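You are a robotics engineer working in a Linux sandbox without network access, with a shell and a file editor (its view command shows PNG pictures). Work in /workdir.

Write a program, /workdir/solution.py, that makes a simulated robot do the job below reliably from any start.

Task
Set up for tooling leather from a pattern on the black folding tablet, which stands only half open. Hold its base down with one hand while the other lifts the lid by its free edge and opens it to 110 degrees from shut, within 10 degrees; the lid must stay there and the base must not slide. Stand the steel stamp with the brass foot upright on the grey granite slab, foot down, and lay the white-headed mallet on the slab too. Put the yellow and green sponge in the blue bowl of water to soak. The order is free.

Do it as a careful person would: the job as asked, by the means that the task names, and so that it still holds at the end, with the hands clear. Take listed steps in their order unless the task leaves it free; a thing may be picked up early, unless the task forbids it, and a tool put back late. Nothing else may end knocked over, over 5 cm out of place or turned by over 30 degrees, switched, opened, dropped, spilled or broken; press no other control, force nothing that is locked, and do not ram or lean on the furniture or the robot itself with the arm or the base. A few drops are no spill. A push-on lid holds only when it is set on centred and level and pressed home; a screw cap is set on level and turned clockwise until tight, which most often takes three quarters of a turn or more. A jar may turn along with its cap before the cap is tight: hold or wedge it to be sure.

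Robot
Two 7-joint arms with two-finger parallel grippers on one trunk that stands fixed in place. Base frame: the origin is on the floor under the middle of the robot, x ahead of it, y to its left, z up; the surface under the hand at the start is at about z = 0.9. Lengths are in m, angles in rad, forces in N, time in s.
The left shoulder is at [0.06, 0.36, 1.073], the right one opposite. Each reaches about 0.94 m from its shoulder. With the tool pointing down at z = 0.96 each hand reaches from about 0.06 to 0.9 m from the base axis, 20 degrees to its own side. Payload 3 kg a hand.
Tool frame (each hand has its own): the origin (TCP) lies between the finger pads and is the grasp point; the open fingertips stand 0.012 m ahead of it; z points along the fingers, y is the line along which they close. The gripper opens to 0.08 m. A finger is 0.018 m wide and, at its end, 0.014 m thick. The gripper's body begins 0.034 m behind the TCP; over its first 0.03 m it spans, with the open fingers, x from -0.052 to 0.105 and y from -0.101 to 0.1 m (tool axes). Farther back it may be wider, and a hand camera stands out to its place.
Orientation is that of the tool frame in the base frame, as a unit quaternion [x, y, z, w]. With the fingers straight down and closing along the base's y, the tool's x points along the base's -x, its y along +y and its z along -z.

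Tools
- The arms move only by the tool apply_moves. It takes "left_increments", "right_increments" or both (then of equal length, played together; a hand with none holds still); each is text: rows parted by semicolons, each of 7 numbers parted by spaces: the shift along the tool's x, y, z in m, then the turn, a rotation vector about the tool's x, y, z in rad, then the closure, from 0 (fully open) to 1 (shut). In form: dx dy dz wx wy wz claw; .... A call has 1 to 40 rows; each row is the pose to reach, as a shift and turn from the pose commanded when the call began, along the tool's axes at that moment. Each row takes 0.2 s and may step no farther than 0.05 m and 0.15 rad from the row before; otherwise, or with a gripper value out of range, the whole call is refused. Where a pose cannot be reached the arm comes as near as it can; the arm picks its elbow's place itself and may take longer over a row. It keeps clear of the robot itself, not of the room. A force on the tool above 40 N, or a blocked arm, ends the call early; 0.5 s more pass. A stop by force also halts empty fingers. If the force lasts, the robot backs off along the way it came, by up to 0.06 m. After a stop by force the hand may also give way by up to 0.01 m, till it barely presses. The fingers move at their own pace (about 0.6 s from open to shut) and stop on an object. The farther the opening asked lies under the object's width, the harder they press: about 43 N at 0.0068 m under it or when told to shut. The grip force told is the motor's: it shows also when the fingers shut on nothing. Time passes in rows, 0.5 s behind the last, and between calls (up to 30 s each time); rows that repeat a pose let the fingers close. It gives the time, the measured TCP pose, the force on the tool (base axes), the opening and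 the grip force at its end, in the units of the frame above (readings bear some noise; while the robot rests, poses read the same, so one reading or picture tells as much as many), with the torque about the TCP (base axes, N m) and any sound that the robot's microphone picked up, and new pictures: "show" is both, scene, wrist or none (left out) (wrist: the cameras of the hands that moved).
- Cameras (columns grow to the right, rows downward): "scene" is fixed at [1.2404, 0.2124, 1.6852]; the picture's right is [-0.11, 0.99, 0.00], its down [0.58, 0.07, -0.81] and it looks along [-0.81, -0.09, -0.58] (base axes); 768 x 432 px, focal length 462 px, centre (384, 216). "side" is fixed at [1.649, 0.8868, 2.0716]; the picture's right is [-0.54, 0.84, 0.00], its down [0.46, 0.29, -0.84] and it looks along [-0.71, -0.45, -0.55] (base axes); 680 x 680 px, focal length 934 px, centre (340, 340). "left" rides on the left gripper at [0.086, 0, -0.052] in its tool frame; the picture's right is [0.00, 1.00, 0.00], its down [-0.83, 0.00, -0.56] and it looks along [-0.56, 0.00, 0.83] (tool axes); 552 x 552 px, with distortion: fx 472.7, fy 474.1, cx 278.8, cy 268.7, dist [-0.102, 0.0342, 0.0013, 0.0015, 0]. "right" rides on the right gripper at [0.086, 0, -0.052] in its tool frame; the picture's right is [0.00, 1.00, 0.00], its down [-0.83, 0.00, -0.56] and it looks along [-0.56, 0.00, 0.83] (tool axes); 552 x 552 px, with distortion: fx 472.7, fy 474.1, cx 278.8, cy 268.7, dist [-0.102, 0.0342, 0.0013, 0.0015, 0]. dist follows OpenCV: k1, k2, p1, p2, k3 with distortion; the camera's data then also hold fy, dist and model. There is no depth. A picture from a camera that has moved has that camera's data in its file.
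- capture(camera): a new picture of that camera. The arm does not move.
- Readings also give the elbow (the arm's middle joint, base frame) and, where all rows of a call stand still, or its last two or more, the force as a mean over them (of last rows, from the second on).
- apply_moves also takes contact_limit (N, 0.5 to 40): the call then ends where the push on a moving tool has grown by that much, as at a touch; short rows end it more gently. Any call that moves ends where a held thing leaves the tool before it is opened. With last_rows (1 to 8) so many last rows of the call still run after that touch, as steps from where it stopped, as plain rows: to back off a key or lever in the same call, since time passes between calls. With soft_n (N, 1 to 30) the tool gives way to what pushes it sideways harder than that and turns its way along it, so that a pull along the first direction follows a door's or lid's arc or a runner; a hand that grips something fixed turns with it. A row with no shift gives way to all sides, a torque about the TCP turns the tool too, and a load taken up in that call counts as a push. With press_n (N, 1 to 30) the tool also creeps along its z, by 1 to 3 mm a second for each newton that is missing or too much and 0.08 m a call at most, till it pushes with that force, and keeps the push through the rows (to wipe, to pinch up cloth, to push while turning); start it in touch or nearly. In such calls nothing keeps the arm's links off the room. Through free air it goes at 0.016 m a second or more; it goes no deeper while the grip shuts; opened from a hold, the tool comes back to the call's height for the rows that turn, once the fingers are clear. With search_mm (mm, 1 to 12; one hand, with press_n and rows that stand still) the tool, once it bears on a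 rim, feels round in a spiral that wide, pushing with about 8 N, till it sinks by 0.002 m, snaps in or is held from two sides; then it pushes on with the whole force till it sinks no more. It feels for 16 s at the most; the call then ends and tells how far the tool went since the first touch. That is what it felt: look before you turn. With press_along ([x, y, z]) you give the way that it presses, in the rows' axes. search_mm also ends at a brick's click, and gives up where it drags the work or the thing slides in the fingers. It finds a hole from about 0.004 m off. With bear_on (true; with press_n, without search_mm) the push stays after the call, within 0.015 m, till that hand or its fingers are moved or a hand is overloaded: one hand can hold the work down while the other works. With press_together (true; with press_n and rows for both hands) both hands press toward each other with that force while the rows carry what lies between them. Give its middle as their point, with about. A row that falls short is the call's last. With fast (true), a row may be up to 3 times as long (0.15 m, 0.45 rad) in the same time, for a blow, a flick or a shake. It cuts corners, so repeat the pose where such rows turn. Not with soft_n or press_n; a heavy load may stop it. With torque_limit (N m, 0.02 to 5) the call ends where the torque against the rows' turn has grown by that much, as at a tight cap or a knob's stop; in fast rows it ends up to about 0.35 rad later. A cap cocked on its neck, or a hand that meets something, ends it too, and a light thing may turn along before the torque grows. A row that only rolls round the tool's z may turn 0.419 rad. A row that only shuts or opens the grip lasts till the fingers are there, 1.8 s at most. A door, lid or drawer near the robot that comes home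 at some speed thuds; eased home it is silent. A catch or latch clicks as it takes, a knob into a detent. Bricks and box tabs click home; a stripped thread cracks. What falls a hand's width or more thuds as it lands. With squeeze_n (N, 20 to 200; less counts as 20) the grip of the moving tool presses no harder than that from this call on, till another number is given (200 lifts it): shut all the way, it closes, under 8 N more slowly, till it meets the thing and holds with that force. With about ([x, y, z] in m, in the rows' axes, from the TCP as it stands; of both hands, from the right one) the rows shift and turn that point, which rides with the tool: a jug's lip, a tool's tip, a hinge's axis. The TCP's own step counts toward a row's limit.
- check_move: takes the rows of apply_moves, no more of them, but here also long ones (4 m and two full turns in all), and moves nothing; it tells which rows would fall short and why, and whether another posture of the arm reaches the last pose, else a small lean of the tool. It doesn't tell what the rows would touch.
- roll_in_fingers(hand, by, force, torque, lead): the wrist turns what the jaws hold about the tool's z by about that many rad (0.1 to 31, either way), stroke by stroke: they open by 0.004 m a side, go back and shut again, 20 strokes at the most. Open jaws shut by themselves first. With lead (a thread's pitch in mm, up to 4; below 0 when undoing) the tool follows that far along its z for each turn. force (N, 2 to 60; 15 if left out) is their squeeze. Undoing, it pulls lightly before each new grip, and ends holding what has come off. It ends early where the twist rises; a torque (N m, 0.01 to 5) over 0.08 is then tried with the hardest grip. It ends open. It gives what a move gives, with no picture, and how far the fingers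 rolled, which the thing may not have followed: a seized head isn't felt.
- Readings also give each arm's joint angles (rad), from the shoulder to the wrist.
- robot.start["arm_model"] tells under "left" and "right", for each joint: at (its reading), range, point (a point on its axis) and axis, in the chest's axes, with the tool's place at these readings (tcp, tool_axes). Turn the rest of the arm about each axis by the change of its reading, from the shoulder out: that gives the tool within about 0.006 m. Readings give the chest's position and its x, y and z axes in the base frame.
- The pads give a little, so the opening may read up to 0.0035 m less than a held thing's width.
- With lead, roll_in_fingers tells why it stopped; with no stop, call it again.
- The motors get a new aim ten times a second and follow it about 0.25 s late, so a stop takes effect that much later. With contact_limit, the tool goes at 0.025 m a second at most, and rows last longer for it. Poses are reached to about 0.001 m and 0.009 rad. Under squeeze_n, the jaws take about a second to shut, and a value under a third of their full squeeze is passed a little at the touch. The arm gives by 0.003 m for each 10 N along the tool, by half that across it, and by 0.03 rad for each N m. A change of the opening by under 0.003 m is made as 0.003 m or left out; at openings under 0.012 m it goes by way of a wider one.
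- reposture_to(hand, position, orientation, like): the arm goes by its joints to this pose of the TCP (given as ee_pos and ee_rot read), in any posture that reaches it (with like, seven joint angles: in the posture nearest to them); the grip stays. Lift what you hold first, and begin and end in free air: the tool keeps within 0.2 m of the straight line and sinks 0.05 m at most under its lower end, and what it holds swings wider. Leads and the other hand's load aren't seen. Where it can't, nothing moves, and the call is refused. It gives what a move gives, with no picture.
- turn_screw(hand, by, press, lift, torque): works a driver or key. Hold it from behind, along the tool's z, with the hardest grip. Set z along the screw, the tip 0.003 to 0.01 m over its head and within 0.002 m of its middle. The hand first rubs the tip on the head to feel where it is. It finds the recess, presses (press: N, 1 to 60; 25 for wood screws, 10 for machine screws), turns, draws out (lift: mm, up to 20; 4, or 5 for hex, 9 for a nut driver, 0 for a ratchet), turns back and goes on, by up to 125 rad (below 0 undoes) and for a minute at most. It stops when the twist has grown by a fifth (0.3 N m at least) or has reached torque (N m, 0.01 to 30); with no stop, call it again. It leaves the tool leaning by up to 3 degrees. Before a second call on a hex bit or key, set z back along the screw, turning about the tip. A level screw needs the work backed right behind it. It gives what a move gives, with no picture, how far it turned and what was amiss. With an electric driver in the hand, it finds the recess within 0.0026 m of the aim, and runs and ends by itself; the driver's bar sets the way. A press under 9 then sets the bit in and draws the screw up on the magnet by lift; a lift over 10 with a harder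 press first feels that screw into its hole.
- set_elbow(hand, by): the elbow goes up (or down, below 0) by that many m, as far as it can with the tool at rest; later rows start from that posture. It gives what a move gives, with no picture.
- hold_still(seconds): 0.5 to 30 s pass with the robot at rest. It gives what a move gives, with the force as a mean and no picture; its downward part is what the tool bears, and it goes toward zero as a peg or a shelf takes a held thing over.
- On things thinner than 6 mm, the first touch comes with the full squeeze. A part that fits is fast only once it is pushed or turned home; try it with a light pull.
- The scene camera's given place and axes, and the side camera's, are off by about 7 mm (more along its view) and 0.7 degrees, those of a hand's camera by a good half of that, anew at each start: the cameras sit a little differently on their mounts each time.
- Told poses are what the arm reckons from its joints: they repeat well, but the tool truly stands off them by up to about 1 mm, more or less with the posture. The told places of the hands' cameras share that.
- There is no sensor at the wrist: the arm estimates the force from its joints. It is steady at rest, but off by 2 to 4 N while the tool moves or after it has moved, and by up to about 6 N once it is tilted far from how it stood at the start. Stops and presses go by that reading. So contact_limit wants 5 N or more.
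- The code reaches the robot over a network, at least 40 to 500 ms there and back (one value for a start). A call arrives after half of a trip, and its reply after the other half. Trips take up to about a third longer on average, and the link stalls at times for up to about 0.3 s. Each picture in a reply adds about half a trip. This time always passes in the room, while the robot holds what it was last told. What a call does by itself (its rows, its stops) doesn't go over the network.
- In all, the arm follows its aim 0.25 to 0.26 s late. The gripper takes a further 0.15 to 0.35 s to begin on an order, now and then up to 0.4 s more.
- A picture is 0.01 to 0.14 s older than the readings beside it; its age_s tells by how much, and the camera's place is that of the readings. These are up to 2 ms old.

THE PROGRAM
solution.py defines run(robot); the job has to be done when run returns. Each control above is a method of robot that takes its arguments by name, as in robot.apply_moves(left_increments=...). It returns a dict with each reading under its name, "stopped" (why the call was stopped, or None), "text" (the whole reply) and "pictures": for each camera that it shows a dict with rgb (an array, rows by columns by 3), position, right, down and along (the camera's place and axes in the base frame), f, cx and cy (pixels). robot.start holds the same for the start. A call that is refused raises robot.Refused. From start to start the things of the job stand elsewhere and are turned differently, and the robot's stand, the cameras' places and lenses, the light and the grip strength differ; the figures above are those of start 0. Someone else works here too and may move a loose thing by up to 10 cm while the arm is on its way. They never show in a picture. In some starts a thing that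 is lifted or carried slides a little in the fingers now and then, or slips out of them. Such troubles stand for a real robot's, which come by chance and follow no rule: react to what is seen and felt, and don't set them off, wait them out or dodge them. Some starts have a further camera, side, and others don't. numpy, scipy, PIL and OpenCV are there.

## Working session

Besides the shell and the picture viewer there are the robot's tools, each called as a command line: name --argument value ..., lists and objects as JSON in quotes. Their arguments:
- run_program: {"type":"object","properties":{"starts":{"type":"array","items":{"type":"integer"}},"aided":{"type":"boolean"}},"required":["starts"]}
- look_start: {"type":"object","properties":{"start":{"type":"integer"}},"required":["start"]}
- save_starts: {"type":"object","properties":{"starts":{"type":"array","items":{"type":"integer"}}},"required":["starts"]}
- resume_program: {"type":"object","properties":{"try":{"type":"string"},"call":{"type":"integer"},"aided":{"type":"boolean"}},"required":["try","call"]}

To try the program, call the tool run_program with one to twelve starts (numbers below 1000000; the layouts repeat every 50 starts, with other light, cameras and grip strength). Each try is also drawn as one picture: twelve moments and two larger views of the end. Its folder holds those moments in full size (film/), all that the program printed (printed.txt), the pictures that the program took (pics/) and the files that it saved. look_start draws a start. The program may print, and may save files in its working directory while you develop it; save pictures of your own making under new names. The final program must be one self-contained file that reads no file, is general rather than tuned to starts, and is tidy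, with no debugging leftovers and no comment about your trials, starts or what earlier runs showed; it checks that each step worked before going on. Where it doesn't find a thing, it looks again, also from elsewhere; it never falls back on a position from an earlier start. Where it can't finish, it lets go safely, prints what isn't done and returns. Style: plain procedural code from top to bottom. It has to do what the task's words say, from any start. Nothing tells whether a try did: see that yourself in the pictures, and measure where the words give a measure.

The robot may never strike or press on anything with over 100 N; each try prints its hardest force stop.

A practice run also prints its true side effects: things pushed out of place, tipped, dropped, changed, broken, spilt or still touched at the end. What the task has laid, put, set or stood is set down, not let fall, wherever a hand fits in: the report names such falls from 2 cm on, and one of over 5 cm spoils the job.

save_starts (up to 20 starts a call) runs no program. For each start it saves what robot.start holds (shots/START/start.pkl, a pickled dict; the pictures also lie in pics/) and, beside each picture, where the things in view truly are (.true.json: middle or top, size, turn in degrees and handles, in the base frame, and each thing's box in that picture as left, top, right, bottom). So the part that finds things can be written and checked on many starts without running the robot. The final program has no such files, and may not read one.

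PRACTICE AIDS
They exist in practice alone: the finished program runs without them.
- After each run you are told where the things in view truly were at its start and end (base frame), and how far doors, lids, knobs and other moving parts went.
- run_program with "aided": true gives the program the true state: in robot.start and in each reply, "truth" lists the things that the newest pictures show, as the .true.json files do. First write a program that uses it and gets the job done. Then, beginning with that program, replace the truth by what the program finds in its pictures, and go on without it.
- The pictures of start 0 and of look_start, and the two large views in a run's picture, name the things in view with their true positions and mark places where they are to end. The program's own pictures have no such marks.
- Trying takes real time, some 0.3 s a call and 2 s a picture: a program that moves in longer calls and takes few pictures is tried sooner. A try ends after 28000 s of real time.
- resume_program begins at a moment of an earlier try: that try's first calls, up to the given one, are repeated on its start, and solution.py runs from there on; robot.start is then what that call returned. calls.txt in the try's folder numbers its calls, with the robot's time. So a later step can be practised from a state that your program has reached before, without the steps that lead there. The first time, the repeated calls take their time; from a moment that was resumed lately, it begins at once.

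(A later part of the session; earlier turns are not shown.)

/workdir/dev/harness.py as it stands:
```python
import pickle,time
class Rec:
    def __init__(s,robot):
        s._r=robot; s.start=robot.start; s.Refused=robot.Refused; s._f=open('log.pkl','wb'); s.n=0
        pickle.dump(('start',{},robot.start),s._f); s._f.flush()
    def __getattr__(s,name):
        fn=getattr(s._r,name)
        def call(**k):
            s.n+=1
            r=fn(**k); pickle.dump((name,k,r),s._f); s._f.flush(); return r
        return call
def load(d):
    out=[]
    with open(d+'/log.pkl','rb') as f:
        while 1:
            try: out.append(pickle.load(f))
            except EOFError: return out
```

```bash
cd /workdir/dev; cat src/50_moves.py
```

```text
# ---------------------------------------------------------------- moving

FULL_OPENING = 0.08
PARKED_JOINTS = [0.1, -0.63, -0.35, 2.02, -0.2, 1.71, -0.22]


def path_poses(aims, pace):
    """Poses, one per row, along straight legs between aims; slower at the corners."""
    rows = []
    for one, other in zip(aims[:-1], aims[1:]):
        change = other - one
        count = int(1.4 * max(np.linalg.norm(change[:3]) / 0.046, np.linalg.norm(change[3:]) / 0.14) / pace) + 1
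        shares = np.arange(1, count + 1) / count
        rows += [one + change * share for share in shares - 0.4 * np.sin(2 * np.pi * shares) / (2 * np.pi)]
    return aim_poses(np.array(rows))


def row_text(cell, hand, poses):
    steps = np.linalg.inv(tool_pose(cell["reading"], hand)) @ poses
    rows = np.c_[steps[:, :3, 3], Rotation.from_matrix(steps[:, :3, :3]).as_rotvec(),
                 np.full(len(steps), 1 - cell["opening"][hand] / FULL_OPENING)]
    return "; ".join(" ".join(f"{value:.5f}" for value in row) for row in rows)


def miss_of(cell, hand, pose):
    """How far a hand is from a pose, in metres at the rim of its body."""
    miss = np.linalg.inv(pose) @ tool_pose(cell["reading"], hand)
    return max(np.linalg.norm(miss[:3, 3]), 0.12 * Rotation.from_matrix(miss[:3, :3]).magnitude())


def play(cell, rows, **options):
    """Run through rows of poses (by hand).  Gives the reason if the robot stopped early."""
    count = max(len(poses) for poses in rows.values())
    for batch in np.array_split(np.arange(count), -(-count // 22)):
        poses = {hand: rows[hand][np.minimum(batch, len(rows[hand]) - 1)] for hand in rows}
        texts = {hand + "_increments": row_text(cell, hand, poses[hand]) for hand in rows}
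        cell["reading"] = cell["robot"].apply_moves(**texts, **options)
        if cell["reading"]["stopped"]:
            return cell["reading"]["stopped"]
        if max(miss_of(cell, hand, poses[hand][-1]) for hand in rows) > 0.03:
            return "it fell short"
    return None


def follow(cell, hand, aims, pace=1.0, **options):
    """Move a hand through aims; anything but arriving is an error.  An arm that was pressing needs a second go."""
    for way, speed in ((aims, pace), (aims[-1:], 0.2)):
        stopped = play(cell, {hand: path_poses([aim_now(cell, hand), *way], speed)}, **options)
        if miss_of(cell, hand, aim_poses(aims[-1])) < (0.004 if stopped else 0.007):
            return
        if stopped:
            break
    raise RuntimeError(f"the {hand} hand did not arrive: {stopped or 'it fell short'}")


def feel_down(cell, hand, expected, beyond):
    """Lower a hand gently, to beyond under the expected height at the most.  Tells whether it met something.

    A touch that comes early is tried again, since the force reading is rough.
    """
    for _ in range(4):
        start = aim_now(cell, hand)
        depth = max(start[2] - expected + beyond, 0.002)
        rows = aim_poses(raised(start, -np.linspace(0, depth, int(depth / 0.002) + 2)[1:]))
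        touched = play(cell, {hand: rows}, contact_limit=6) is not None
        height = aim_now(cell, hand)[2]
        if not touched or height < expected + 0.003 or height > start[2] - 0.0015:
            break
    return touched


def set_opening(cell, hand, opening, **options):
    cell["opening"][hand] = opening
    play(cell, {hand: np.array([tool_pose(cell["reading"], hand)] * 3)}, **options)
    return cell["reading"][hand + "_gripper_width"]


def within_reach(cell, hand, aims):
    """Aims drawn in toward the shoulder where the arm would be stretched."""
    out = backed(aims, 0.207)[..., :3] - cell["arms"][hand]["points"][0]
    level = np.linalg.norm(out[..., :2], axis=-1, keepdims=True)
    limit = 0.088 + np.sqrt(np.maximum(0.68 ** 2 - out[..., 2:] ** 2, 0.01))
    result = np.array(aims, float)
    result[..., :2] -= out[..., :2] / level * np.maximum(level - limit, 0)
    return result


def plan_travel(cell, hand, goal):
    """The best way for an empty hand to an aim, over whatever stands there: its cost and its aims."""
    start = aim_now(cell, hand)
    paths = []
    for leave, arrive in [(0, 0)] + [(a, b) for a in (0, 1.12, 1.24, 1.34) for b in (1.12, 1.24, 1.34)] + [(1.24, 0)]:
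        for back in (0, 0.08):
            corners = [aim if z <= aim[2] else within_reach(cell, hand, raised(backed(aim, back), z - aim[2] - back))
                       for aim, z in ((start, leave), (goal, arrive))]
            paths.append([start, *corners, goal])
    paths = np.array(paths)
    costs = rehearse(cell, hand, paths, cell["opening"][hand], room=0.06, under_way=True)[0]
    costs += 0.5 * np.linalg.norm(np.diff(paths[..., :3], axis=1), axis=2).sum(axis=1)
    return costs.min(), paths[np.argmin(costs), 1:]


def travel(cell, hand, goal):
    cost, aims = plan_travel(cell, hand, goal)
    if not np.isfinite(cost):
        raise RuntimeError(f"the {hand} hand has no clear way")
    follow(cell, hand, aims)


def posture(hand, x, y, z, yaw=0, tilt=0):
    """An aim given for the left hand (mirrored for the right) with yaw and backward tilt in degrees."""
    yaw, tilt = SIDE[hand] * np.radians(yaw), np.radians(tilt)
    return np.array([x, SIDE[hand] * y, z, -tilt * np.sin(yaw), tilt * np.cos(yaw), yaw])


def park(cell, hand):
    """Take an empty hand high up to its own side, with the elbow in its usual place."""
    goal = posture(hand, 0.38, 0.52, 1.3)
    if np.abs(aim_now(cell, hand) - goal).max() > 0.05:
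        travel(cell, hand, goal)
    if np.abs(joints_now(cell, hand) - PARKED_JOINTS).max() > 0.2:
        cell["reading"] = cell["robot"].reposture_to(hand=hand, position=goal[:3].tolist(), orientation=[0, 1, 0, 0],
                                                     like=PARKED_JOINTS)
    cell["opening"][hand] = FULL_OPENING


def nearest_hand(cell, name):
    spot = cell["things"][name]["pose"][:3, 3]
    return min(HANDS, key=lambda hand: np.linalg.norm(spot - cell["arms"][hand]["points"][0]))


# ---------------------------------------------------------------- looking

# Postures for the survey: each hand runs through them, the right one half a round behind.
SURVEY = [(0.36, 0.45, 1.36, 0, 21), (0.46, 0.55, 1.325, -70, 2), (0.58, 0.42, 1.275, 0, 20),
          (0.55, 0.12, 1.275, 0, 18), (0.5, 0.23, 1.33, 80, 2), (0.33, 0.1, 1.37, 0, 20)]
SURVEY_ORDER = {"left": (0, 1, 2, 3, 4, 5), "right": (5, 3, 4, 0, 1, 2)}

# The least score of a fit: for a thing that is searched for, and for each thing where it is expected.
GOOD_FIT = 0.55
FAIR_FIT = {"tablet": 0.58, "slab": 0.5, "bowl": 0.5, "sponge": 0.5, "mallet": 0.45, "stamp": 0.35}
WIDE_REACHES = (0.014, 0.014, 0.01, 0.007, 0.004, 0.002, 0.002)


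def snapshot(cell, hand):
    cell["reading"] = cell["robot"].hold_still(seconds=0.5)
    return told_view({**cell["reading"], "pictures": cell["robot"].capture(camera=hand)["pictures"]}, hand)


def look(cell, hand):
    return finish_view(snapshot(cell, hand), cell["cameras"][hand])


def sweep(cell, shift):
    """Pictures from both hands high above the whole work area."""
    views = []
    for stations in zip(*SURVEY_ORDER.values()):
        play(cell, {hand: path_poses([aim_now(cell, hand), posture(hand, *SURVEY[k]) + [*shift, 0, 0, 0, 0]], 1.0)
                    for hand, k in zip(HANDS, stations)})
        views += [snapshot(cell, hand) for hand in HANDS]
    return views


def as_at_first(name):
    """A model of a thing as it is expected at first."""
    return {"name": name, "pose": frame(TABLE_Z * Z) @ RESTS[name][0], **({"lid": np.pi / 3} if name == "tablet" else {})}


def survey(cell):
    """Calibrate the cameras and find the things, sweeping again from elsewhere for any that is missing."""
    raw = [told_view(cell["reading"], hand) for hand in HANDS if hand in cell["reading"]["pictures"]]
    for shift in ((0, 0), (-0.07, 0.05), (0.04, -0.06)):
        raw += sweep(cell, shift)
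        cell["cameras"] = calibrate(raw)
        if cell["cameras"] is None:
            continue
        views = [finish_view(view, cell["cameras"][view["hand"]]) for view in raw]
        cell["things"] = {}
        for name in PARTS:
            fit = search(views, [as_at_first(name)], cell["things"])
            if fit["score"] > GOOD_FIT:
                cell["things"][name] = fit
        if cell["things"]:
            cell["clutter"] = map_clutter(views, cell["things"])
        if len(cell["things"]) == len(PARTS):
            return


def shift_of(one, other):
    """How far the farthest spot of a thing lies from its surface in another fit."""
    return max(distance_to(other, place(pose, piece["points"])).max() for pose, piece in solids(one))


def is_over(cell, spot, name):
    return name in cell["things"] and distance_to(cell["things"][name], np.array([*spot[:2], TABLE_Z + 0.01])) < 0


def rest_of(thing):
    """The number of the rest that comes nearest to how a thing is turned."""
    return np.argmax([abs(rest[2, :3] @ thing["pose"][2, :3]) for rest in RESTS[thing["name"]]])


def settled(cell, name):
    """A thing come to rest straight below where it is, the way it would rest most readily."""
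    thing = cell["things"][name]
    spot, rest = thing["pose"][:3, 3], RESTS[name][rest_of(thing)]
    floor = SLAB_TOP if is_over(cell, spot, "slab") else TABLE_Z
    if name == "sponge" and is_over(cell, spot, "bowl"):
        floor = SPONGE_AFLOAT - rest[2, 3]
    turn = thing["pose"][:3, :3] @ rest[:3, :3].T
    yaw = np.arctan2(turn[1, 0] - turn[0, 1], turn[0, 0] + turn[1, 1])
    return dict(thing, pose=frame((*spot[:2], floor), Z * yaw) @ rest)


def sponge_soaks(cell, views):
    """Note whether the bowl shows the tan that the sponge takes on in the water.  True if it may stay so."""
    if "bowl" not in cell["things"]:
        return False
    centre = cell["things"]["bowl"]["pose"][:3, 3]
    steps = np.linspace(-0.02, 0.02, 9)
    if colour_map(views, "tan", centre + np.array([[[x, y, 0.055] for x in steps] for y in steps])).mean() < 0.4:
        return False
    sponge = cell["things"].setdefault("sponge", as_at_first("sponge"))
    if not is_over(cell, sponge["pose"][:3, 3], "bowl"):
        sponge["pose"] = frame((*centre[:2], SPONGE_AFLOAT))
    sponge["wet"] = True
    return "sponge" not in cell["fallen"]


def confirm(cell, views, name):
    """Fit a thing anew where it is believed to be.  Tells whether it is there; less strictly after false alarms."""
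    thing = cell["things"][name]
    if name == "sponge" and is_over(cell, thing["pose"][:3, 3], "bowl") and sponge_soaks(cell, views):
        return True
    fit = refine(unhidden(views, thing, cell["things"]), thing, on_a_top(thing), WIDE_REACHES)
    is_there = fit["score"] > FAIR_FIT[name] * (1 - 0.1 * cell["troubles"][name])
    if is_there:
        cell["things"][name] = fit
    return is_there


def views_of(cell, hand, thing):
    """Pictures of a thing's place from up to three sides."""
    point = thing["pose"][:3, 3]
    out = point - cell["arms"][hand]["points"][0]
    views = []
    for yaw in np.arctan2(out[1], out[0]) + np.radians([0, 60, -60, 30, -30, 100, -100]) * SIDE[hand]:
        aim = within_reach(cell, hand, np.array([point[0] - 0.12 * np.cos(yaw), point[1] - 0.12 * np.sin(yaw), 1.25, 0, 0, yaw]))
        if len(views) < 3 and np.isfinite(plan_travel(cell, hand, aim)[0]):
            travel(cell, hand, aim)
            views += unhidden([look(cell, hand)], thing, cell["things"])
    return views


def overview(cell):
    """Pictures of the whole table, from a start with both hands parked."""
    for hand in HANDS:
        park(cell, hand)
    return [finish_view(view, cell["cameras"][view["hand"]]) for view in sweep(cell, (0, 0))]


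def find_in(cell, views, name, near=None):
    """Search pictures for a thing in any way that it may have come to rest.  Tells whether it was found."""
    if name == "sponge" and sponge_soaks(cell, views):
        return True
    known = cell["things"].get(name, as_at_first(name))
    models = []
    for rest in RESTS[name]:
        floors = [TABLE_Z] + [SLAB_TOP] * (name in GOAL) + [SPONGE_AFLOAT - rest[2, 3]] * (name == "sponge")
        models += [dict(known, pose=frame(floor * Z) @ rest) for floor in floors]
    fit = search(views, models, cell["things"], (known["pose"][:3, 3], 0.05) if known.get("wet") else near)
    views = unhidden(views, fit, cell["things"])
    starts = [dict(fit, lid=angle) for angle in np.radians(np.arange(30, 135, 5))] if name == "tablet" else [fit]
    others = [refine(views, start, (adrift if name in GOAL else on_a_top)(fit), WIDE_REACHES) for start in starts]
    other = max(others, key=lambda other: other["score"])
    fit = other if other["score"] > fit["score"] + 0.06 else fit
    if fit["score"] > GOOD_FIT:
        cell["things"][name] = fit
    return fit["score"] > GOOD_FIT


def find_again(cell, name, hand):
    """Look for a thing that is not where it was: first around there, then all over the table."""
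    spot = cell["things"][name]["pose"][:3, 3]
    views = views_of(cell, hand, cell["things"][name])
    if not (views and find_in(cell, views, name, (spot, 0.25))) and not find_in(cell, overview(cell), name):
        raise RuntimeError(f"the {name} is not to be seen")
```

```bash
cd /workdir/dev; cat src/60_carry.py
```

```text
# ---------------------------------------------------------------- picking and placing

GRIP_OPENING = {"mallet": 0.05, "stamp": 0.05, "sponge": FULL_OPENING}
SQUEEZE = {"mallet": 200, "stamp": 25, "sponge": 20}
HELD_WIDTH = {"mallet": (0.012, 0.03), "stamp": (0.009, 0.021), "sponge": (0.01, 0.07)}
FIRST_OPENING = {"mallet": 0.04, "stamp": 0.022, "sponge": 0.074}
FIRST_LIFT = 0.025
EASY_COST = 5                               # no other way is sought for a step that costs less than this
STAMP_HEIGHT = 0.099
PALM = 0.034                                # how far behind the TCP the gripper's body begins


def tool_frames(point, closing, pitches, rolls=(0,)):
    """Tool poses at a point whose fingers close along a direction, both ways round, leaning by degrees."""
    across = np.cross(closing, -Z)
    across /= np.linalg.norm(across)
    level = frame(point)
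    level[:3, :3] = np.stack([across, closing, np.cross(across, closing)], axis=1)
    return [level @ frame(turn=Z * flip) @ frame(turn=X * np.radians(roll)) @ frame(turn=Y * np.radians(pitch))
            for flip in (0, np.pi) for pitch in pitches for roll in rolls]


def grasps(thing):
    """Tool poses that take hold of a thing as it lies, and what speaks against each."""
    pose = thing["pose"]
    centre, (long, wide, tall) = pose[:3, 3], pose[:3, :3].T
    if thing["name"] == "mallet":
        poses = [tool for along in (0.043, 0.058, 0.075) for tool in
                 tool_frames(centre + along * long + 0.002 * Z, wide, (-18, -9, 0, 9, 18), (-20, -10, 0, 10, 20))]
        extra = 25 * (np.linalg.norm(np.array(poses)[:, :3, 3] - centre, axis=1) - 0.043)
    elif thing["name"] == "sponge":
        closing, half = (wide, SPONGE_HALF[2]) if abs(tall[2]) > 0.7 else (tall, SPONGE_HALF[1])
        poses = tool_frames(centre + (half - 0.003) * Z, closing, (-24, -16, -8, 0, 8, 16, 24), (-8, 0, 8))
        extra = 12 * np.abs(np.array(poses)[:, 2, 1])
    elif tall[2] > 0.7:
        poses, extra = [tool for yaw in np.radians(np.arange(0, 180, 15)) for tool in
                        tool_frames(centre + 0.073 * tall, frame(turn=Z * yaw)[:3, 0], (-24, -12, 0, 12, 24))], 0
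    else:
        closing = np.cross(tall, Z) / np.linalg.norm(np.cross(tall, Z))
        poses = [tool for along in (0.07, 0.05, 0.03) for tool in
                 tool_frames(centre + along * tall + 0.006 * Z, closing, np.arange(-40, 41, 10), (-6, 0, 6))]
        extra = 20 * (0.07 - np.linalg.norm(np.array(poses)[:, :3, 3] - centre, axis=1)) + 5 * np.abs(np.array(poses)[:, 2, 1])
    return np.array(poses), extra + np.zeros(len(poses))


def hull_points(name):
    """Points all over a thing's sides, in its own frame."""
    return np.concatenate([place(piece["pose"], share * piece["points"][:24:2] + (1 - share) * piece["points"][24::2])
                           for piece in PARTS[name] for share in np.linspace(0, 1, 2 + int(piece["half"][2] / 0.015))])


def resting_poses(rest, spots, yaws):
    return np.array([frame(spot, Z * yaw) @ rest for spot in spots for yaw in yaws])


def room_around(cell, name, poses, support):
    """The gap between a thing, if it stood at each pose, and its neighbours."""
    points = place(poses, hull_points(name))
    gap = gap_to_clutter(cell, points)
    for other, thing in cell["things"].items():
        if other not in (name, support):
            gap = np.minimum(gap, distance_to(thing, points))
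    return gap.min(axis=1)


def slab_margin(cell, name, poses):
    """How far within the slab's edges a thing bears on it."""
    bearing = {"mallet": [[0, -0.045, 0], [0, 0.045, 0], [0.21, 0, 0]], "stamp": [[0, 0, 0]]}[name]
    local = place(np.linalg.inv(cell["things"]["slab"]["pose"]) @ poses, np.array(bearing, float))
    return (SLAB_HALF - np.abs(local[..., :2])).min(axis=(-1, -2))


def goal_poses(cell, name):
    """Poses in which a thing is where it belongs, and what speaks against each."""
    base = cell["things"][GOAL[name]]["pose"]
    turns = heading(base) + np.radians(np.arange(0, 360, 30))
    if name == "sponge":
        # Level, it would hang on the bowl's wall just above the water, so one end is dipped.
        dipped = frame(turn=X * np.pi / 2 if rest_of(cell["things"][name]) else Y * 0.26)
        return resting_poses(dipped, [(*base[:2, 3], SPONGE_AFLOAT)], turns), np.zeros(len(turns))
    if name == "mallet":
        spots = [(x, y) for x in (-0.103, 0.103) for y in (-0.04, -0.02, 0, 0.02, 0.04)]
        turns = heading(base) + np.radians([-20, -10, 0, 10, 20, 160, 170, 180, 190, 200])
    else:
        spots = [(x, y) for x in np.linspace(-0.1, 0.1, 5) for y in (-0.065, 0, 0.065)]
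    poses = resting_poses(RESTS[name][0], place(base, np.array([[x, y, SLAB_TOP - TABLE_Z] for x, y in spots])), turns)
    room, margin = room_around(cell, name, poses, "slab"), slab_margin(cell, name, poses)
    costs = 2 * ramp(room, 0.07, 0.0) ** 2 + ramp(margin, 0.04, 0.0) ** 2
    if name == "mallet":
        # The mallet keeps to one side, if it can to the side from which the stamp does not come.
        middle = place(poses, np.array([[0.1, 0, 0]]))[:, 0] - base[:3, 3]
        stamp = cell["things"].get("stamp", {"pose": frame()})["pose"][:3, 3] - base[:3, 3]
        costs += 8 * middle @ stamp / np.linalg.norm(stamp) - 10 * np.abs(middle @ base[:3, 1])
    keep = (room > 0.015) & (margin > 0.012)
    return poses[keep], costs[keep]


def relay_poses(cell, name, rest, count, haste=1):
    """The best poses on bare table that both hands may reach, and what speaks against each."""
    spots = map_points(0.03, TABLE_Z).reshape(-1, 3)
    reach = np.max([np.linalg.norm((spots - arm["points"][0])[:, :2], axis=1) for arm in cell["arms"].values()], axis=0)
    poses = resting_poses(rest, spots[reach < 0.78], np.radians(np.arange(0, 360, 30)))
    bare = ndimage.distance_transform_edt(ndimage.binary_closing(cell["clutter"]["bare"], np.ones((3, 3)))) * CLUTTER_CELL
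    room = np.minimum(room_around(cell, name, poses, None),
                      read_map(bare, place(poses, hull_points(name))).min(axis=1))
    first, second = (np.linalg.norm(poses[:, :3, 3] - cell["things"][end]["pose"][:3, 3], axis=1) for end in (name, GOAL[name]))
    costs = 2 * ramp(room, 0.06, 0.0) ** 2 + haste * first + second + 3 * np.abs(poses[:, 1, 3])
    keep = best_few(np.where(room > 0.012, costs, np.inf), count)
    return poses[keep], costs[keep]


def best_few(costs, count):
    order = np.argsort(costs)[:count]
    return order[np.isfinite(costs[order])]


def pick_costs(cell, hand, name, tools):
    aims = aims_for(cell, hand, tools)
    paths = np.stack([backed(aims, 0.08), aims, raised(aims, 0.06)], axis=1)
    touched = ("bowl",) if is_over(cell, tools[0, :3, 3], "bowl") else ()
    return rehearse(cell, hand, paths, GRIP_OPENING[name], touched=touched)[0] + 2 * np.sum(aims[:, 3:5] ** 2, axis=1)


def put_costs(cell, hand, name, tools):
    aims = aims_for(cell, hand, tools)
    paths = np.stack([raised(aims, 0.06), aims, backed(aims, 0.06)], axis=1)
    costs = rehearse(cell, hand, paths, GRIP_OPENING[name], held=name, touched=("bowl",))[0]
    return costs + np.sum(aims[:, 3:5] ** 2, axis=1)


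def least_put_cost(cell, hand, name, targets, grasp):
    poses, costs = targets
    return (costs + put_costs(cell, hand, name, poses @ grasp)).min()


def least_leans(poses, options):
    """For each grasp, the least that the fingers lean from straight down with the thing at one of the poses."""
    return np.arccos(np.clip(-poses[:, 2, :3] @ options[:, :3, 2].T, -1, 1)).min(axis=0)


def held_aims(cell, poses):
    """The aims that bring the held thing to poses."""
    return aims_for(cell, cell["held"]["hand"], poses @ np.linalg.inv(cell["held"]["seat"]))


def carry_costs(cell, paths, load):
    """What speaks against carrying a load (points in the tool frame) along each path.

    A path is the better the less of it leads over other things, onto which the load could fall.
    """
    hand, name = cell["held"]["hand"], cell["held"]["name"]
    costs = rehearse(cell, hand, paths, GRIP_OPENING[name], held=name, room=0.04, under_way=True)[0]
    points = place(aim_poses(in_steps(paths, 0.025, 0.15)), load)
    gaps = gap_to_things(cell, points, (name,)).min(axis=2)
    costs += 2 * crowding(gaps, 0.03) + 2 * crowding(gap_to_clutter(cell, points).min(axis=2), 0.03)
    under = points.mean(axis=2) * [1, 1, 0] + Z * (TABLE_Z + 0.005)
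    risk = np.min([distance_to(thing, under) for other, thing in cell["things"].items()
                   if other not in (name, "slab", GOAL[name])] + [gap_to_clutter(cell, under)], axis=0)
    off_table = read_map(cell["clutter"]["bare"].astype(float), under) < 0.5
    costs += 3 * np.mean(ramp(risk, 0.06, 0.0), axis=1) + 2 * np.mean(off_table, axis=1)
    costs += np.linalg.norm(np.diff(paths[..., :3], axis=1), axis=2).sum(axis=1)
    return np.where(keeps(gaps, 0.004, True), costs, np.inf)


def carry_route(cell, goal):
    """A low and clear way for the held thing from where it is to a little above an aim: cost and aims."""
    start = aim_now(cell, cell["held"]["hand"])
    arrival = 0.07 if is_over(cell, goal, "bowl") else 0.035
    along = goal[:2] - start[:2]
    aside = np.array([-along[1], along[0], 0, 0, 0, 0]) / (np.linalg.norm(along) + 1e-6)
    load = place(cell["held"]["seat"], hull_points(cell["held"]["name"]))
    ground = start[2] - place(aim_poses(start), load)[:, 2].min() + TABLE_Z
    swerves = np.array([-0.2, -0.1, -0.04, 0, 0.04, 0.1, 0.2])
    best = (np.inf, None)
    for lift in (0.035, 0.07, 0.13, 0.2, 0.29):
        height = ground + lift
        paths = np.array([[raised(start, max(height - start[2], 0)), start + 0.25 * (goal - start) + first * aside,
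                           start + 0.65 * (goal - start) + second * aside, raised(goal, max(height - goal[2], arrival))]
                          for first in swerves for second in swerves])
        paths[:, 1:3, 2] = height, max(height, goal[2] + arrival - 0.02)
        if 8 * lift < best[0]:
            costs = carry_costs(cell, paths, load) + 8 * lift
            best = min(best, (costs.min(), paths[np.argmin(costs)]), key=lambda route: route[0])
    return best


def plan_carry(cell, targets, count=3):
    """The best of a few ways to carry the held thing to one of the targets: cost, aims and target."""
    hand, name = cell["held"]["hand"], cell["held"]["name"]
    poses, costs = targets
    routes = []
    if len(poses):
        aims = held_aims(cell, poses)
        costs = costs + put_costs(cell, hand, name, aim_poses(aims)) + 0.15 * np.abs(aims[:, 5] - aim_now(cell, hand)[5])
        for k in best_few(costs, 3 * count):
            if len(routes) < count:
                cost, route = carry_route(cell, aims[k])
                routes += [(cost / 2 + costs[k], route, poses[k])] if np.isfinite(cost) else []
    return min(routes, key=lambda route: route[0], default=(np.inf, None, None))


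def as_if_lifted(cell, hand, name, grasp):
    """The cell as it would be with a thing just lifted."""
    aim = aims_for(cell, hand, cell["things"][name]["pose"] @ grasp)
    path = np.array([backed(aim, 0.08), aim, raised(aim, FIRST_LIFT)])
    tool = aim_poses(path[-1])
    reading = {hand + "_joint angles": rehearse(cell, hand, path[None], GRIP_OPENING[name])[1][0, -1],
               hand + "_ee_pos": tool[:3, 3], hand + "_ee_rot": Rotation.from_matrix(tool[:3, :3]).as_quat()}
    return dict(cell, reading={**cell["reading"], **reading}, held={"hand": hand, "name": name, "seat": np.linalg.inv(grasp)})


def plan_transfer(cell, hand, name, targets):
    """The cheapest grasp with which a hand can bring a thing to one of the targets: cost and grasp."""
    if not len(targets[0]):
        return np.inf, None
    tools, costs = grasps(cell["things"][name])
    costs = costs + pick_costs(cell, hand, name, tools)
    options = np.linalg.inv(cell["things"][name]["pose"]) @ tools
    ranks = costs + least_leans(targets[0], options) ** 2
    flips = np.sign(tools[:, :3, 1] @ tools[0, :3, 1])
    chosen = [k for flip in (-1, 1) for k in best_few(np.where(flips == flip, ranks, np.inf), 5)]
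    costs, options = costs[chosen], options[chosen]
    bounds = costs + [least_put_cost(cell, hand, name, targets, grasp) for grasp in options]
    best = (np.inf, None)
    for k in best_few(bounds, 4):
        if bounds[k] + 1 < best[0]:
            total = costs[k] + plan_carry(as_if_lifted(cell, hand, name, options[k]), targets, 1)[0]
            best = min(best, (total, options[k]), key=lambda plan: plan[0])
    return best


def relay_targets(cell, name):
    """Poses on the table, upright or as it lies, from which the hand nearest to its goal can take a thing on."""
    receiver, goals = nearest_hand(cell, GOAL[name]), goal_poses(cell, name)
    away = dict(cell, things={other: thing for other, thing in cell["things"].items() if other != name})
    targets = []
    for rest in RESTS[name][:rest_of(cell["things"][name]) + 1] if len(goals[0]) else ():
        poses, costs = relay_poses(cell, name, rest, 600)
        tools, extra = grasps({"name": name, "pose": rest})
        options = np.linalg.inv(rest) @ tools
        options = options[best_few(extra + 2 * least_leans(rest[None], options) ** 2 + least_leans(goals[0], options) ** 2, 8)]
        onward = np.array([least_put_cost(cell, receiver, name, goals, grasp) for grasp in options])
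        if len(poses) and np.isfinite(onward).any():
            costs = costs + np.min([onward[k] + pick_costs(away, receiver, name, poses @ options[k])
                                    for k in best_few(onward, 3)], axis=0)
            targets += [(poses[k], costs[k]) for k in best_few(costs, 100)]
    return np.array([pose for pose, _ in targets]), np.array([cost for _, cost in targets])


def choose_transfer(cell, name):
    """Which hand takes a thing, how, and whether to the table for a new grip: cost, hand, grasp, relay."""
    goals = goal_poses(cell, name)
    plans = [(*plan_transfer(cell, hand, name, goals), hand, False) for hand in HANDS]
    if min(plan[0] for plan in plans) > EASY_COST:
        targets = relay_targets(cell, name)
        for hand in HANDS:
            cost, grasp = plan_transfer(cell, hand, name, targets)
            plans.append((cost + 1.5 + 3 * cell["relays"][name], grasp, hand, True))
    cost, grasp, hand, relay = min(plans, key=lambda plan: plan[0])
    return cost, hand, grasp, relay


def holds(cell, hand, name):
    low, high = HELD_WIDTH[name]
    return low < cell["reading"][hand + "_gripper_width"] < high and cell["reading"][hand + "_grip_force"] > 2


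def close_on(cell, hand, name, seat):
    """Close the fingers as suits a thing.  Tells whether they hold it; if not, they open again."""
    opening = 2 * np.abs(seat[1, :3]) @ SPONGE_HALF - 0.026 if name == "sponge" else 0.0
    set_opening(cell, hand, opening, squeeze_n=SQUEEZE[name])
    cell["reading"] = cell["robot"].hold_still(seconds=0.6)
    if holds(cell, hand, name):
        return True
    set_opening(cell, hand, GRIP_OPENING[name])
    return False


def pick(cell, hand, name, grasp):
    """Close in on a thing, looking on the way, and grip it."""
    planned = cell["things"][name]
    cell["opening"][hand] = GRIP_OPENING[name]
    travel(cell, hand, backed(aims_for(cell, hand, planned["pose"] @ grasp), 0.08))
    for height in (0.04, 0.0):
        if not confirm(cell, [look(cell, hand)], name) or shift_of(cell["things"][name], planned) > 0.015:
            raise RuntimeError(f"the {name} is no longer where it was")
        follow(cell, hand, [backed(aims_for(cell, hand, cell["things"][name]["pose"] @ grasp), height)], 0.2,
               contact_limit=10)
    seat = np.linalg.inv(grasp)
    if not close_on(cell, hand, name, seat):
        raise RuntimeError(f"the fingers missed the {name}")
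    seen, score = seen_in_hand(look(cell, hand), cell["things"][name], seat)
    cell["held"] = {"hand": hand, "name": name, "seat": seat, "seen": seen, "score": score}


def seen_in_hand(view, thing, seat):
    """A held thing's pose in the tool frame as the picture shows it, and the score of that fit."""
    freedom = view["tool"], np.array([0.01, 0.001, 0.01, 0, 0 if thing["name"] == "sponge" else 0.15, 0, 0])
    fit = refine([view], dict(thing, pose=view["tool"] @ seat), freedom, (0.012, 0.008, 0.005, 0.003, 0.002, 0.002))
    return np.linalg.inv(view["tool"]) @ fit["pose"], fit["score"]


def still_held(cell):
    """Keep track of the held thing's place; if it has left the fingers, that is where to look for it."""
    hand, name, seat = (cell["held"][key] for key in ("hand", "name", "seat"))
    cell["things"][name] = dict(cell["things"][name], pose=tool_pose(cell["reading"], hand) @ seat)
    if not holds(cell, hand, name):
        cell["held"] = None
        cell["fallen"].add(name)
        cell["things"][name] = settled(cell, name)
        raise RuntimeError(f"the {name} slipped from the fingers")


def look_in_hand(cell):
    """Follow any sliding of the thing between the fingers.  Gives the view with the thing masked out."""
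    held = cell["held"]
    view = look(cell, held["hand"])
    seen, score = seen_in_hand(view, cell["things"][held["name"]], held["seen"])
    if score > 0.6 * held["score"]:
        held["seat"], held["seen"] = seen @ np.linalg.inv(held["seen"]) @ held["seat"], seen
    still_held(cell)
    return dict(view, valid=past_things(view, {held["name"]: cell["things"][held["name"]]}))


def move_held(cell, aims, pace):
    """Move the held thing through aims, going on after a stop for its slipping if it is still held after all."""
    hand = cell["held"]["hand"]
    rows = path_poses([aim_now(cell, hand), *aims], pace)
    for _ in range(3):
        stopped = play(cell, {hand: rows})
        still_held(cell)
        if not stopped:
            return
        if "left the tool" not in stopped:
            break
        rows = rows[np.argmin([miss_of(cell, hand, row) for row in rows]):]
    raise RuntimeError(f"the {cell['held']['name']} could not be carried: {stopped}")


def carry(cell, targets):
    """Carry the held thing to a little above the best of the targets, and give that target."""
    cost, route, target = plan_carry(cell, targets)
    if not np.isfinite(cost):
        raise RuntimeError(f"there is no clear way for the {cell['held']['name']}")
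    move_held(cell, route, 0.55)
    return target


def set_down(cell, target):
    """Lower the held thing onto the target until it bears and let go; again, should it cling to a finger."""
    hand, name = cell["held"]["hand"], cell["held"]["name"]
    for _ in range(3):
        aim = held_aims(cell, target)
        move_held(cell, [raised(aim, aim_now(cell, hand)[2] - aim[2]), raised(aim, 0.02)], 0.25)
        touched = feel_down(cell, hand, aim[2], 0.004 if name == "sponge" else 0.02)
        still_held(cell)
        if not touched and name != "sponge":
            cell["doubts"].add(GOAL[name])
            raise RuntimeError(f"nothing was felt under the {name}")
        if let_go(cell):
            cell["fallen"].discard(name)
            return
        look_in_hand(cell)
    raise RuntimeError(f"the {name} clings to the fingers")


def let_go(cell):
    """Open the hand, draw it back and feel between the fingers.  Tells whether the thing stayed behind."""
    hand, name, seat = (cell["held"][key] for key in ("hand", "name", "seat"))
    thing = cell["things"][name] = settled(cell, name)
    set_opening(cell, hand, FIRST_OPENING[name])
    start = aim_now(cell, hand)
    if name == "stamp" and thing["pose"][2, 2] > 0.9:
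        # Sliding down the shaft until the palm is just over the cap unhooks the cap from the pads.
        depth = start[2] + PALM - thing["pose"][2, 3] - STAMP_HEIGHT - 0.002
        play(cell, {hand: aim_poses(raised(start, -np.linspace(0, np.clip(depth, 0, 0.02), 6)))})
    else:
        follow(cell, hand, [backed(start, 0.01)], 0.1)
    set_opening(cell, hand, GRIP_OPENING[name])
    follow(cell, hand, [backed(start, 0.06)], 0.25)
    if not close_on(cell, hand, name, seat):
        cell["held"] = None
    return cell["held"] is None


def transfer(cell, name, plan):
    """Bring a thing to its goal, or to a place on the table where it can be gripped anew."""
    hand, grasp, relay = plan
    pick(cell, hand, name, grasp)
    move_held(cell, [raised(aim_now(cell, hand), FIRST_LIFT)], 0.2)
    look_in_hand(cell)
    relay = relay or not np.isfinite(plan_carry(cell, goal_poses(cell, name), 2)[0])
    cell["relays"][name] += relay
    target = carry(cell, relay_targets(cell, name) if relay else goal_poses(cell, name))
    view = look_in_hand(cell)
    if name == "sponge" and not relay:
        if not confirm(cell, [view], "bowl"):
            find_again(cell, "bowl", OTHER[hand])
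            target = carry(cell, goal_poses(cell, name))
        target[:2, 3] = cell["things"]["bowl"]["pose"][:2, 3]
    set_down(cell, target)
    if not confirm(cell, [look(cell, hand)], name):
        find_again(cell, name, hand)


def put_aside(cell):
    """Set the held thing down on the nearest free spot, or failing that where it is."""
    hand, name = cell["held"]["hand"], cell["held"]["name"]
    try:
        set_down(cell, carry(cell, relay_poses(cell, name, RESTS[name][rest_of(cell["things"][name])], 200, haste=10)))
    except RuntimeError:
        if cell["held"]:
            feel_down(cell, hand, TABLE_Z + 0.015, 0.0)
            let_go(cell)
```

```bash
cd /workdir/dev; cat src/70_tablet.py src/80_job.py; cat footer.py
```

```text
# ---------------------------------------------------------------- the tablet

LID_GOAL = np.radians(110)
LID_OPENING = 0.05
PALM_REST = np.array([0.089, 0.104, 0.012])


def lid_grasps():
    """Tool poses on the lid's free edge, in the lid's frame, and what speaks against each."""
    options = [(along, flip, lean) for along in (-0.08, -0.04, 0, 0.04, 0.08) for flip in (0, np.pi)
               for lean in np.radians([-18, -9, 0, 9, 18])]
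    square = frame(turn=-Y * np.pi / 2) @ frame(turn=Z * np.pi / 2)
    poses = [frame((LID_LENGTH - 0.007, along, 0), Z * lean) @ square @ frame(turn=Z * flip) for along, flip, lean in options]
    return np.array(poses), np.array([120 * along ** 2 + 3 * lean ** 2 for along, _, lean in options])


def palm_presses():
    """Tool poses with the shut fingertips on a bare corner of the palm rest, in the tablet's frame."""
    poses, costs = [], []
    for side in (-1, 1):
        leans = [(0, 0)] + [(tilt, toward) for tilt in np.radians([15, 30]) for toward in np.radians([-45, 0, 45, 90, 135])]
        for tilt, toward in leans:
            outward = np.array([np.cos(toward), side * np.sin(toward), 0])
            for yaw in np.radians(np.arange(0, 360, 30)):
                pose = aim_poses(np.array([0, 0, 0, *(tilt * np.cross(Z, outward))[:2], yaw]))
                tips = place(pose, np.array([[x, y, 0.012] for x in (-0.008, 0.008) for y in (-0.012, 0.012)]))
                low = tips[np.argmin(tips[:, 2])] if tilt else tips.mean(axis=0)
                pose[:3, 3] = PALM_REST * [1, side, 1] - [*(low + tips.mean(axis=0))[:2] / 2, low[2]]
                poses.append(pose)
                costs.append(2.5 * tilt ** 2)
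    return np.array(poses), np.array(costs)


def with_lid(cell, angle):
    return dict(cell, things={**cell["things"], "tablet": dict(cell["things"]["tablet"], lid=angle)})


def plan_opening(cell):
    """A way to open the lid (another one after trouble): cost, the lid's hand, its grasp, the other hand's press."""
    tablet = cell["things"]["tablet"]
    grips, grip_costs = lid_grasps()
    presses, press_costs = palm_presses()
    plans = []
    for hand in HANDS:
        holder = OTHER[hand]
        aims = aims_for(cell, holder, tablet["pose"] @ presses)
        holding, trail = rehearse(cell, holder, np.stack([backed(aims, 0.07), aims], axis=1), 0.0,
                                  touched=("tablet",))
        holding += press_costs
        stances = best_few(holding, 120)
        if not len(stances):
            continue
        holder_bulk = arm_bulk(cell["arms"][holder], trail[stances, -1])
        lifting, swept = grip_costs.copy(), []
        for angle in np.linspace(tablet["lid"], LID_GOAL + 0.04, 4):
            aims = aims_for(cell, hand, tablet["pose"] @ lid_frame(angle) @ grips)
            costs, trail = rehearse(with_lid(cell, angle), hand, np.stack([backed(aims, 0.06), aims], axis=1),
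                                    LID_OPENING)
            lifting += costs / 2
            swept += [trail[:, 0], trail[:, -1]]
        swept = np.stack(swept, axis=1)
        lifting[np.abs(np.diff(swept, axis=1)).max(axis=(1, 2)) > 1.5] = np.inf
        for k in best_few(lifting, 25):
            gap = gap_between(holder_bulk, arm_bulk(cell["arms"][hand], swept[k]))
            costs = np.where(gap > 0.02, lifting[k] + holding[stances] + 4 * ramp(gap, 0.09, 0.0) ** 2, np.inf)
            plans.append((costs.min(), hand, grips[k], presses[stances[np.argmin(costs)]]))
    plans = sorted((plan for plan in plans if np.isfinite(plan[0])), key=lambda plan: plan[0])
    return plans[min(cell["troubles"]["tablet"] ** 2, len(plans) - 1)] if plans else (np.inf,)


def hold_base(cell, holder, press):
    """Set the shut fingertips on the palm rest and keep pressing."""
    aim = aims_for(cell, holder, cell["things"]["tablet"]["pose"] @ press)
    follow(cell, holder, [raised(aim, 0.012)], 0.25)
    if not feel_down(cell, holder, aim[2], 0.008):
        raise RuntimeError("the tablet's base was not felt")
    tool = tool_pose(cell["reading"], holder)
    play(cell, {holder: np.array([tool] * 8)}, press_n=25, press_along=(-tool[2, :3]).round(4).tolist(), bear_on=True)


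def swing_lid(cell, hand, grip):
    """Pinch the lid's free edge and lead it round the hinge."""
    tablet = cell["things"]["tablet"]
    follow(cell, hand, [aims_for(cell, hand, tablet["pose"] @ lid_frame(tablet["lid"]) @ grip)], 0.2, contact_limit=10)
    set_opening(cell, hand, 0.0, squeeze_n=20)
    try:
        cell["reading"] = cell["robot"].hold_still(seconds=0.6)
        if not 0.003 < cell["reading"][hand + "_gripper_width"] < 0.02:
            raise RuntimeError("the fingers missed the lid")
        on_lid = np.linalg.inv(tablet["pose"] @ lid_frame(tablet["lid"])) @ tool_pose(cell["reading"], hand)
        angles = np.linspace(tablet["lid"], LID_GOAL, int(abs(LID_GOAL - tablet["lid"]) / 0.03) + 2)[1:]
        stopped = play(cell, {hand: np.array([tablet["pose"] @ lid_frame(angle) @ on_lid for angle in angles])})
        edge = place(np.linalg.inv(tablet["pose"]), tool_pose(cell["reading"], hand)[None, :3, 3])[0] - HINGE
        tablet["lid"] = np.arctan2(edge[2], edge[0])
        if stopped:
            raise RuntimeError(f"the lid did not swing freely: {stopped}")
    finally:
        set_opening(cell, hand, LID_OPENING)


def open_lid(cell, plan):
    """Hold the base down with one hand and swing the lid open with the other."""
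    hand, grip, press = plan
    holder = OTHER[hand]
    planned = cell["things"]["tablet"]
    cell["opening"].update({holder: 0.0, hand: LID_OPENING})
    travel(cell, holder, backed(aims_for(cell, holder, planned["pose"] @ press), 0.07))
    travel(cell, hand, backed(aims_for(cell, hand, planned["pose"] @ lid_frame(planned["lid"]) @ grip), 0.06))
    views = [look(cell, each) for each in HANDS]
    leeway = 0.009 + 0.003 * cell["troubles"]["tablet"]
    if not confirm(cell, views, "tablet") or shift_of(cell["things"]["tablet"], planned) > leeway:
        raise RuntimeError("the tablet is no longer where it was")
    cell["things"]["tablet"] = planned      # the pictures from above tell its place better than these
    hold_base(cell, holder, press)
    swing_lid(cell, hand, grip)
    for each in (hand, holder):
        follow(cell, each, [backed(aim_now(cell, each), 0.06)], 0.4)
    if not confirm(cell, [look(cell, each) for each in HANDS], "tablet"):
        raise RuntimeError("the lid did not stay")


# ---------------------------------------------------------------- the job

STEPS = {"mallet": "the mallet is not on the slab", "stamp": "the stamp does not stand on the slab",
         "sponge": "the sponge is not in the bowl", "tablet": "the tablet is not open to 110 degrees"}
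MOST_TROUBLES = 6


def is_known(cell, name):
    return name in cell["things"] and GOAL.get(name, name) in cell["things"]


def is_done(cell, name):
    if not is_known(cell, name) or {name, GOAL.get(name)} & cell["doubts"]:
        return False
    thing = cell["things"][name]
    pose = thing["pose"]
    if name == "tablet":
        return abs(thing["lid"] - LID_GOAL) < np.radians(5)
    if name in cell["fallen"]:
        return False
    if name == "sponge":
        return thing.get("wet", False) and is_over(cell, pose[:3, 3], "bowl")
    on_slab = slab_margin(cell, name, pose) > 0.005 and pose[2, 3] > SLAB_TOP - 0.01
    return on_slab and (name == "mallet" or pose[2, 2] > 0.95)


def next_step(cell):
    """The first step still to do that has room enough, or else the least cramped: its name and plan."""
    best = (np.inf, None, None)
    for name in STEPS:
        is_open = is_known(cell, name) and not is_done(cell, name) and cell["troubles"][name] < MOST_TROUBLES
        if is_open and best[0] > 2 * EASY_COST:
            cost, *plan = plan_opening(cell) if name == "tablet" else choose_transfer(cell, name)
            best = min(best, (cost, name, plan), key=lambda step: step[0])
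    return best[1:]


def get_clear(cell):
    """Set down whatever is held, draw the hands back from what is near them and park them."""
    if cell["held"]:
        put_aside(cell)
    by_height = sorted(HANDS, key=lambda hand: -aim_now(cell, hand)[2])
    for hand in by_height:
        if gap_to_things(cell, aim_now(cell, hand)[:3]) < 0.04:
            follow(cell, hand, [backed(aim_now(cell, hand), 0.06)], 0.3)
    for hand in by_height:
        park(cell, hand)


def inspect(cell):
    """Look at every thing afresh; any that is not where it was is in doubt."""
    views = overview(cell)
    for name in PARTS:
        if name not in cell["things"]:
            find_in(cell, views, name)
        elif not confirm(cell, views, name):
            cell["doubts"].add(name)


def run(robot):
    cell = {"robot": robot, "reading": robot.start, "things": {}, "doubts": set(), "fallen": set(), "held": None,
            "arms": {hand: read_arm(robot.start, hand) for hand in HANDS},
            "opening": dict.fromkeys(HANDS, FULL_OPENING),
            "relays": dict.fromkeys(GOAL, 0), "troubles": dict.fromkeys([*PARTS, None], 0)}
    survey(cell)
    inspected = False
    for _ in range(35 if cell["things"] else 0):
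        name = None
        try:
            get_clear(cell)
            doubts = [name for name in PARTS if name in cell["doubts"] and cell["troubles"][name] < MOST_TROUBLES]
            if doubts:
                name = doubts[0]
                find_again(cell, name, nearest_hand(cell, name))
                cell["doubts"].remove(name)
                continue
            name, plan = next_step(cell)
            if name is None and inspected:
                break
            inspected = name is None
            if name is None:
                inspect(cell)
            elif name == "tablet":
                open_lid(cell, plan)
            else:
                transfer(cell, name, plan)
        except (RuntimeError, robot.Refused) as trouble:
            print(trouble)
            cell["troubles"][name] += 1
            cell["doubts"] |= {name} - {None}
    for name, complaint in STEPS.items():
        if not is_done(cell, name):
            print("Not done:", complaint)


# ===== DEV FOOTER =====
import sys as _sys, time as _time, pickle as _pickle, traceback as _tb
_sys.path.insert(0, '/workdir/dev')
from harness import Rec as _Rec
_log = None
_cell = {}
def _say(*a):
    print(*a, file=_log, flush=True)
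def _fmt(v):
    if isinstance(v, np.ndarray):
        if v.shape == (4, 4): return 'P%s%s' % (v[:3, 3].round(4).tolist(), Rotation.from_matrix(v[:3, :3]).as_rotvec(degrees=True).round(1).tolist())
        return str(v.round(3).tolist()) if v.size <= 7 else 'A%s' % (v.shape,)
        if 'robot' in v: return ''
        if 'name' in v: return '<%s %.2f %s%s>' % (v['name'], v.get('score', -1), _fmt(v['pose']) if 'pose' in v else '', ' L%.1f' % np.degrees(v['lid']) if 'lid' in v else '')
        return '{..}'
    if isinstance(v, (list, tuple)): return '[' + ','.join(_fmt(x) for x in v[:4]) + ']'
    if isinstance(v, float): return '%.4f' % v
    return str(v)
_depth = [0]
def _wrap(name):
    fn = globals()[name]
    def w(*a, **k):
        if a and isinstance(a[0], dict) and 'robot' in a[0]: _cell['c'] = a[0]
        c = _cell.get('c'); pad = '  ' * _depth[0]
        if name in _BIG: _say(pad + '>%s #%s t=%s' % (name, c['robot'].n, c['reading'].get('time')), *[_fmt(x) for x in a])
        _depth[0] += 1; t = _time.process_time()
        try:
            r = fn(*a, **k)
        except Exception as e:
            _say(pad + '!%s %r' % (name, e)); raise
        finally:
            _depth[0] -= 1
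        extra = ''
        if name in ('feel_down', 'set_opening', 'follow'):
            h = a[1]; R = c['reading']; extra = '%s %s F%s w%s g%s' % (h[0], R[h + '_ee_pos'], R[h + '_wrist_force'], R[h + '_gripper_width'], R[h + '_grip_force'])
        if name == 'refine' and _depth[0] and _inq[0]: return r
        if name not in _BIG or name == 'carry': _say(pad + '<%s #%s' % (name, c['robot'].n if c else ''), _fmt(r) if name not in ('look_in_hand',) else '', extra, ('cpu %.1f' % (_time.process_time() - t)) if _time.process_time() - t > 2 else '')
        return r
    if name == 'search':
        def w2(*a, **k):
            _inq[0] = True
            try: return w(*a, **k)
            finally: _inq[0] = False
        globals()[name] = w2
    else: globals()[name] = w
_inq = [False]
_BIG = [n for n in ('survey', 'transfer', 'pick', 'carry', 'set_down', 'open_lid', 'find_again', 'look_in_hand', 'travel', 'get_clear', 'inspect', 'put_aside', 'hold_base', 'swing_lid', 'let_go') if n in globals()]
for _n in _BIG + [n for n in ('search', 'refine', 'choose_transfer', 'feel_down', 'set_opening', 'follow', 'plan_opening', 'seen_in_hand', 'sponge_soaks', 'close_on') if n in globals()]: _wrap(_n)
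# practice only: let go of a thing on purpose in mid-carry, to exercise the recovery
import json as _json, os as _os
_inj = _json.load(open('/workdir/dev/inject.json')).get(_os.getcwd().split('start')[-1])
_move_held = move_held
def move_held(cell, aims, pace):
    global _inj
    if not (_inj and pace == 0.55 and cell['held']['name'] == _inj[0]): return _move_held(cell, aims, pace)
    hand = cell['held']['hand']; poses = path_poses([aim_now(cell, hand), *aims], pace); k = max(int(len(poses) * _inj[1]), 5); _inj = None
    if k > 20: play(cell, {hand: poses[:k - 12]}); poses = poses[k - 12:]; k = 12
    rows = row_text(cell, hand, poses[:k + 3]).split(';'); wide = 1 - (cell['reading'][hand + '_gripper_width'] + 0.03) / 0.08
    cell['reading'] = cell['robot'].apply_moves(**{hand + '_increments': ';'.join(r if i < k - 1 else r.rsplit(' ', 1)[0] + ' %.3f' % max(wide, 0) for i, r in enumerate(rows))})
    set_opening(cell, hand, cell['opening'][hand]); _say('INJECTED slip'); still_held(cell)
_run = run
def run(robot):
    global _log
    _log = open('trace.txt', 'w')
    r = _Rec(robot)
    try:
        _run(r)
    except Exception:
        _say(_tb.format_exc()); print(_tb.format_exc()[-300:])
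    finally:
        import resource; _say('rss MB', resource.getrusage(0).ru_maxrss // 1024, 'cpu', _time.process_time())
        c = _cell.get('c')
        if c: _pickle.dump({k: v for k, v in c.items() if k != 'robot'}, open('cell.pkl', 'wb'))
```

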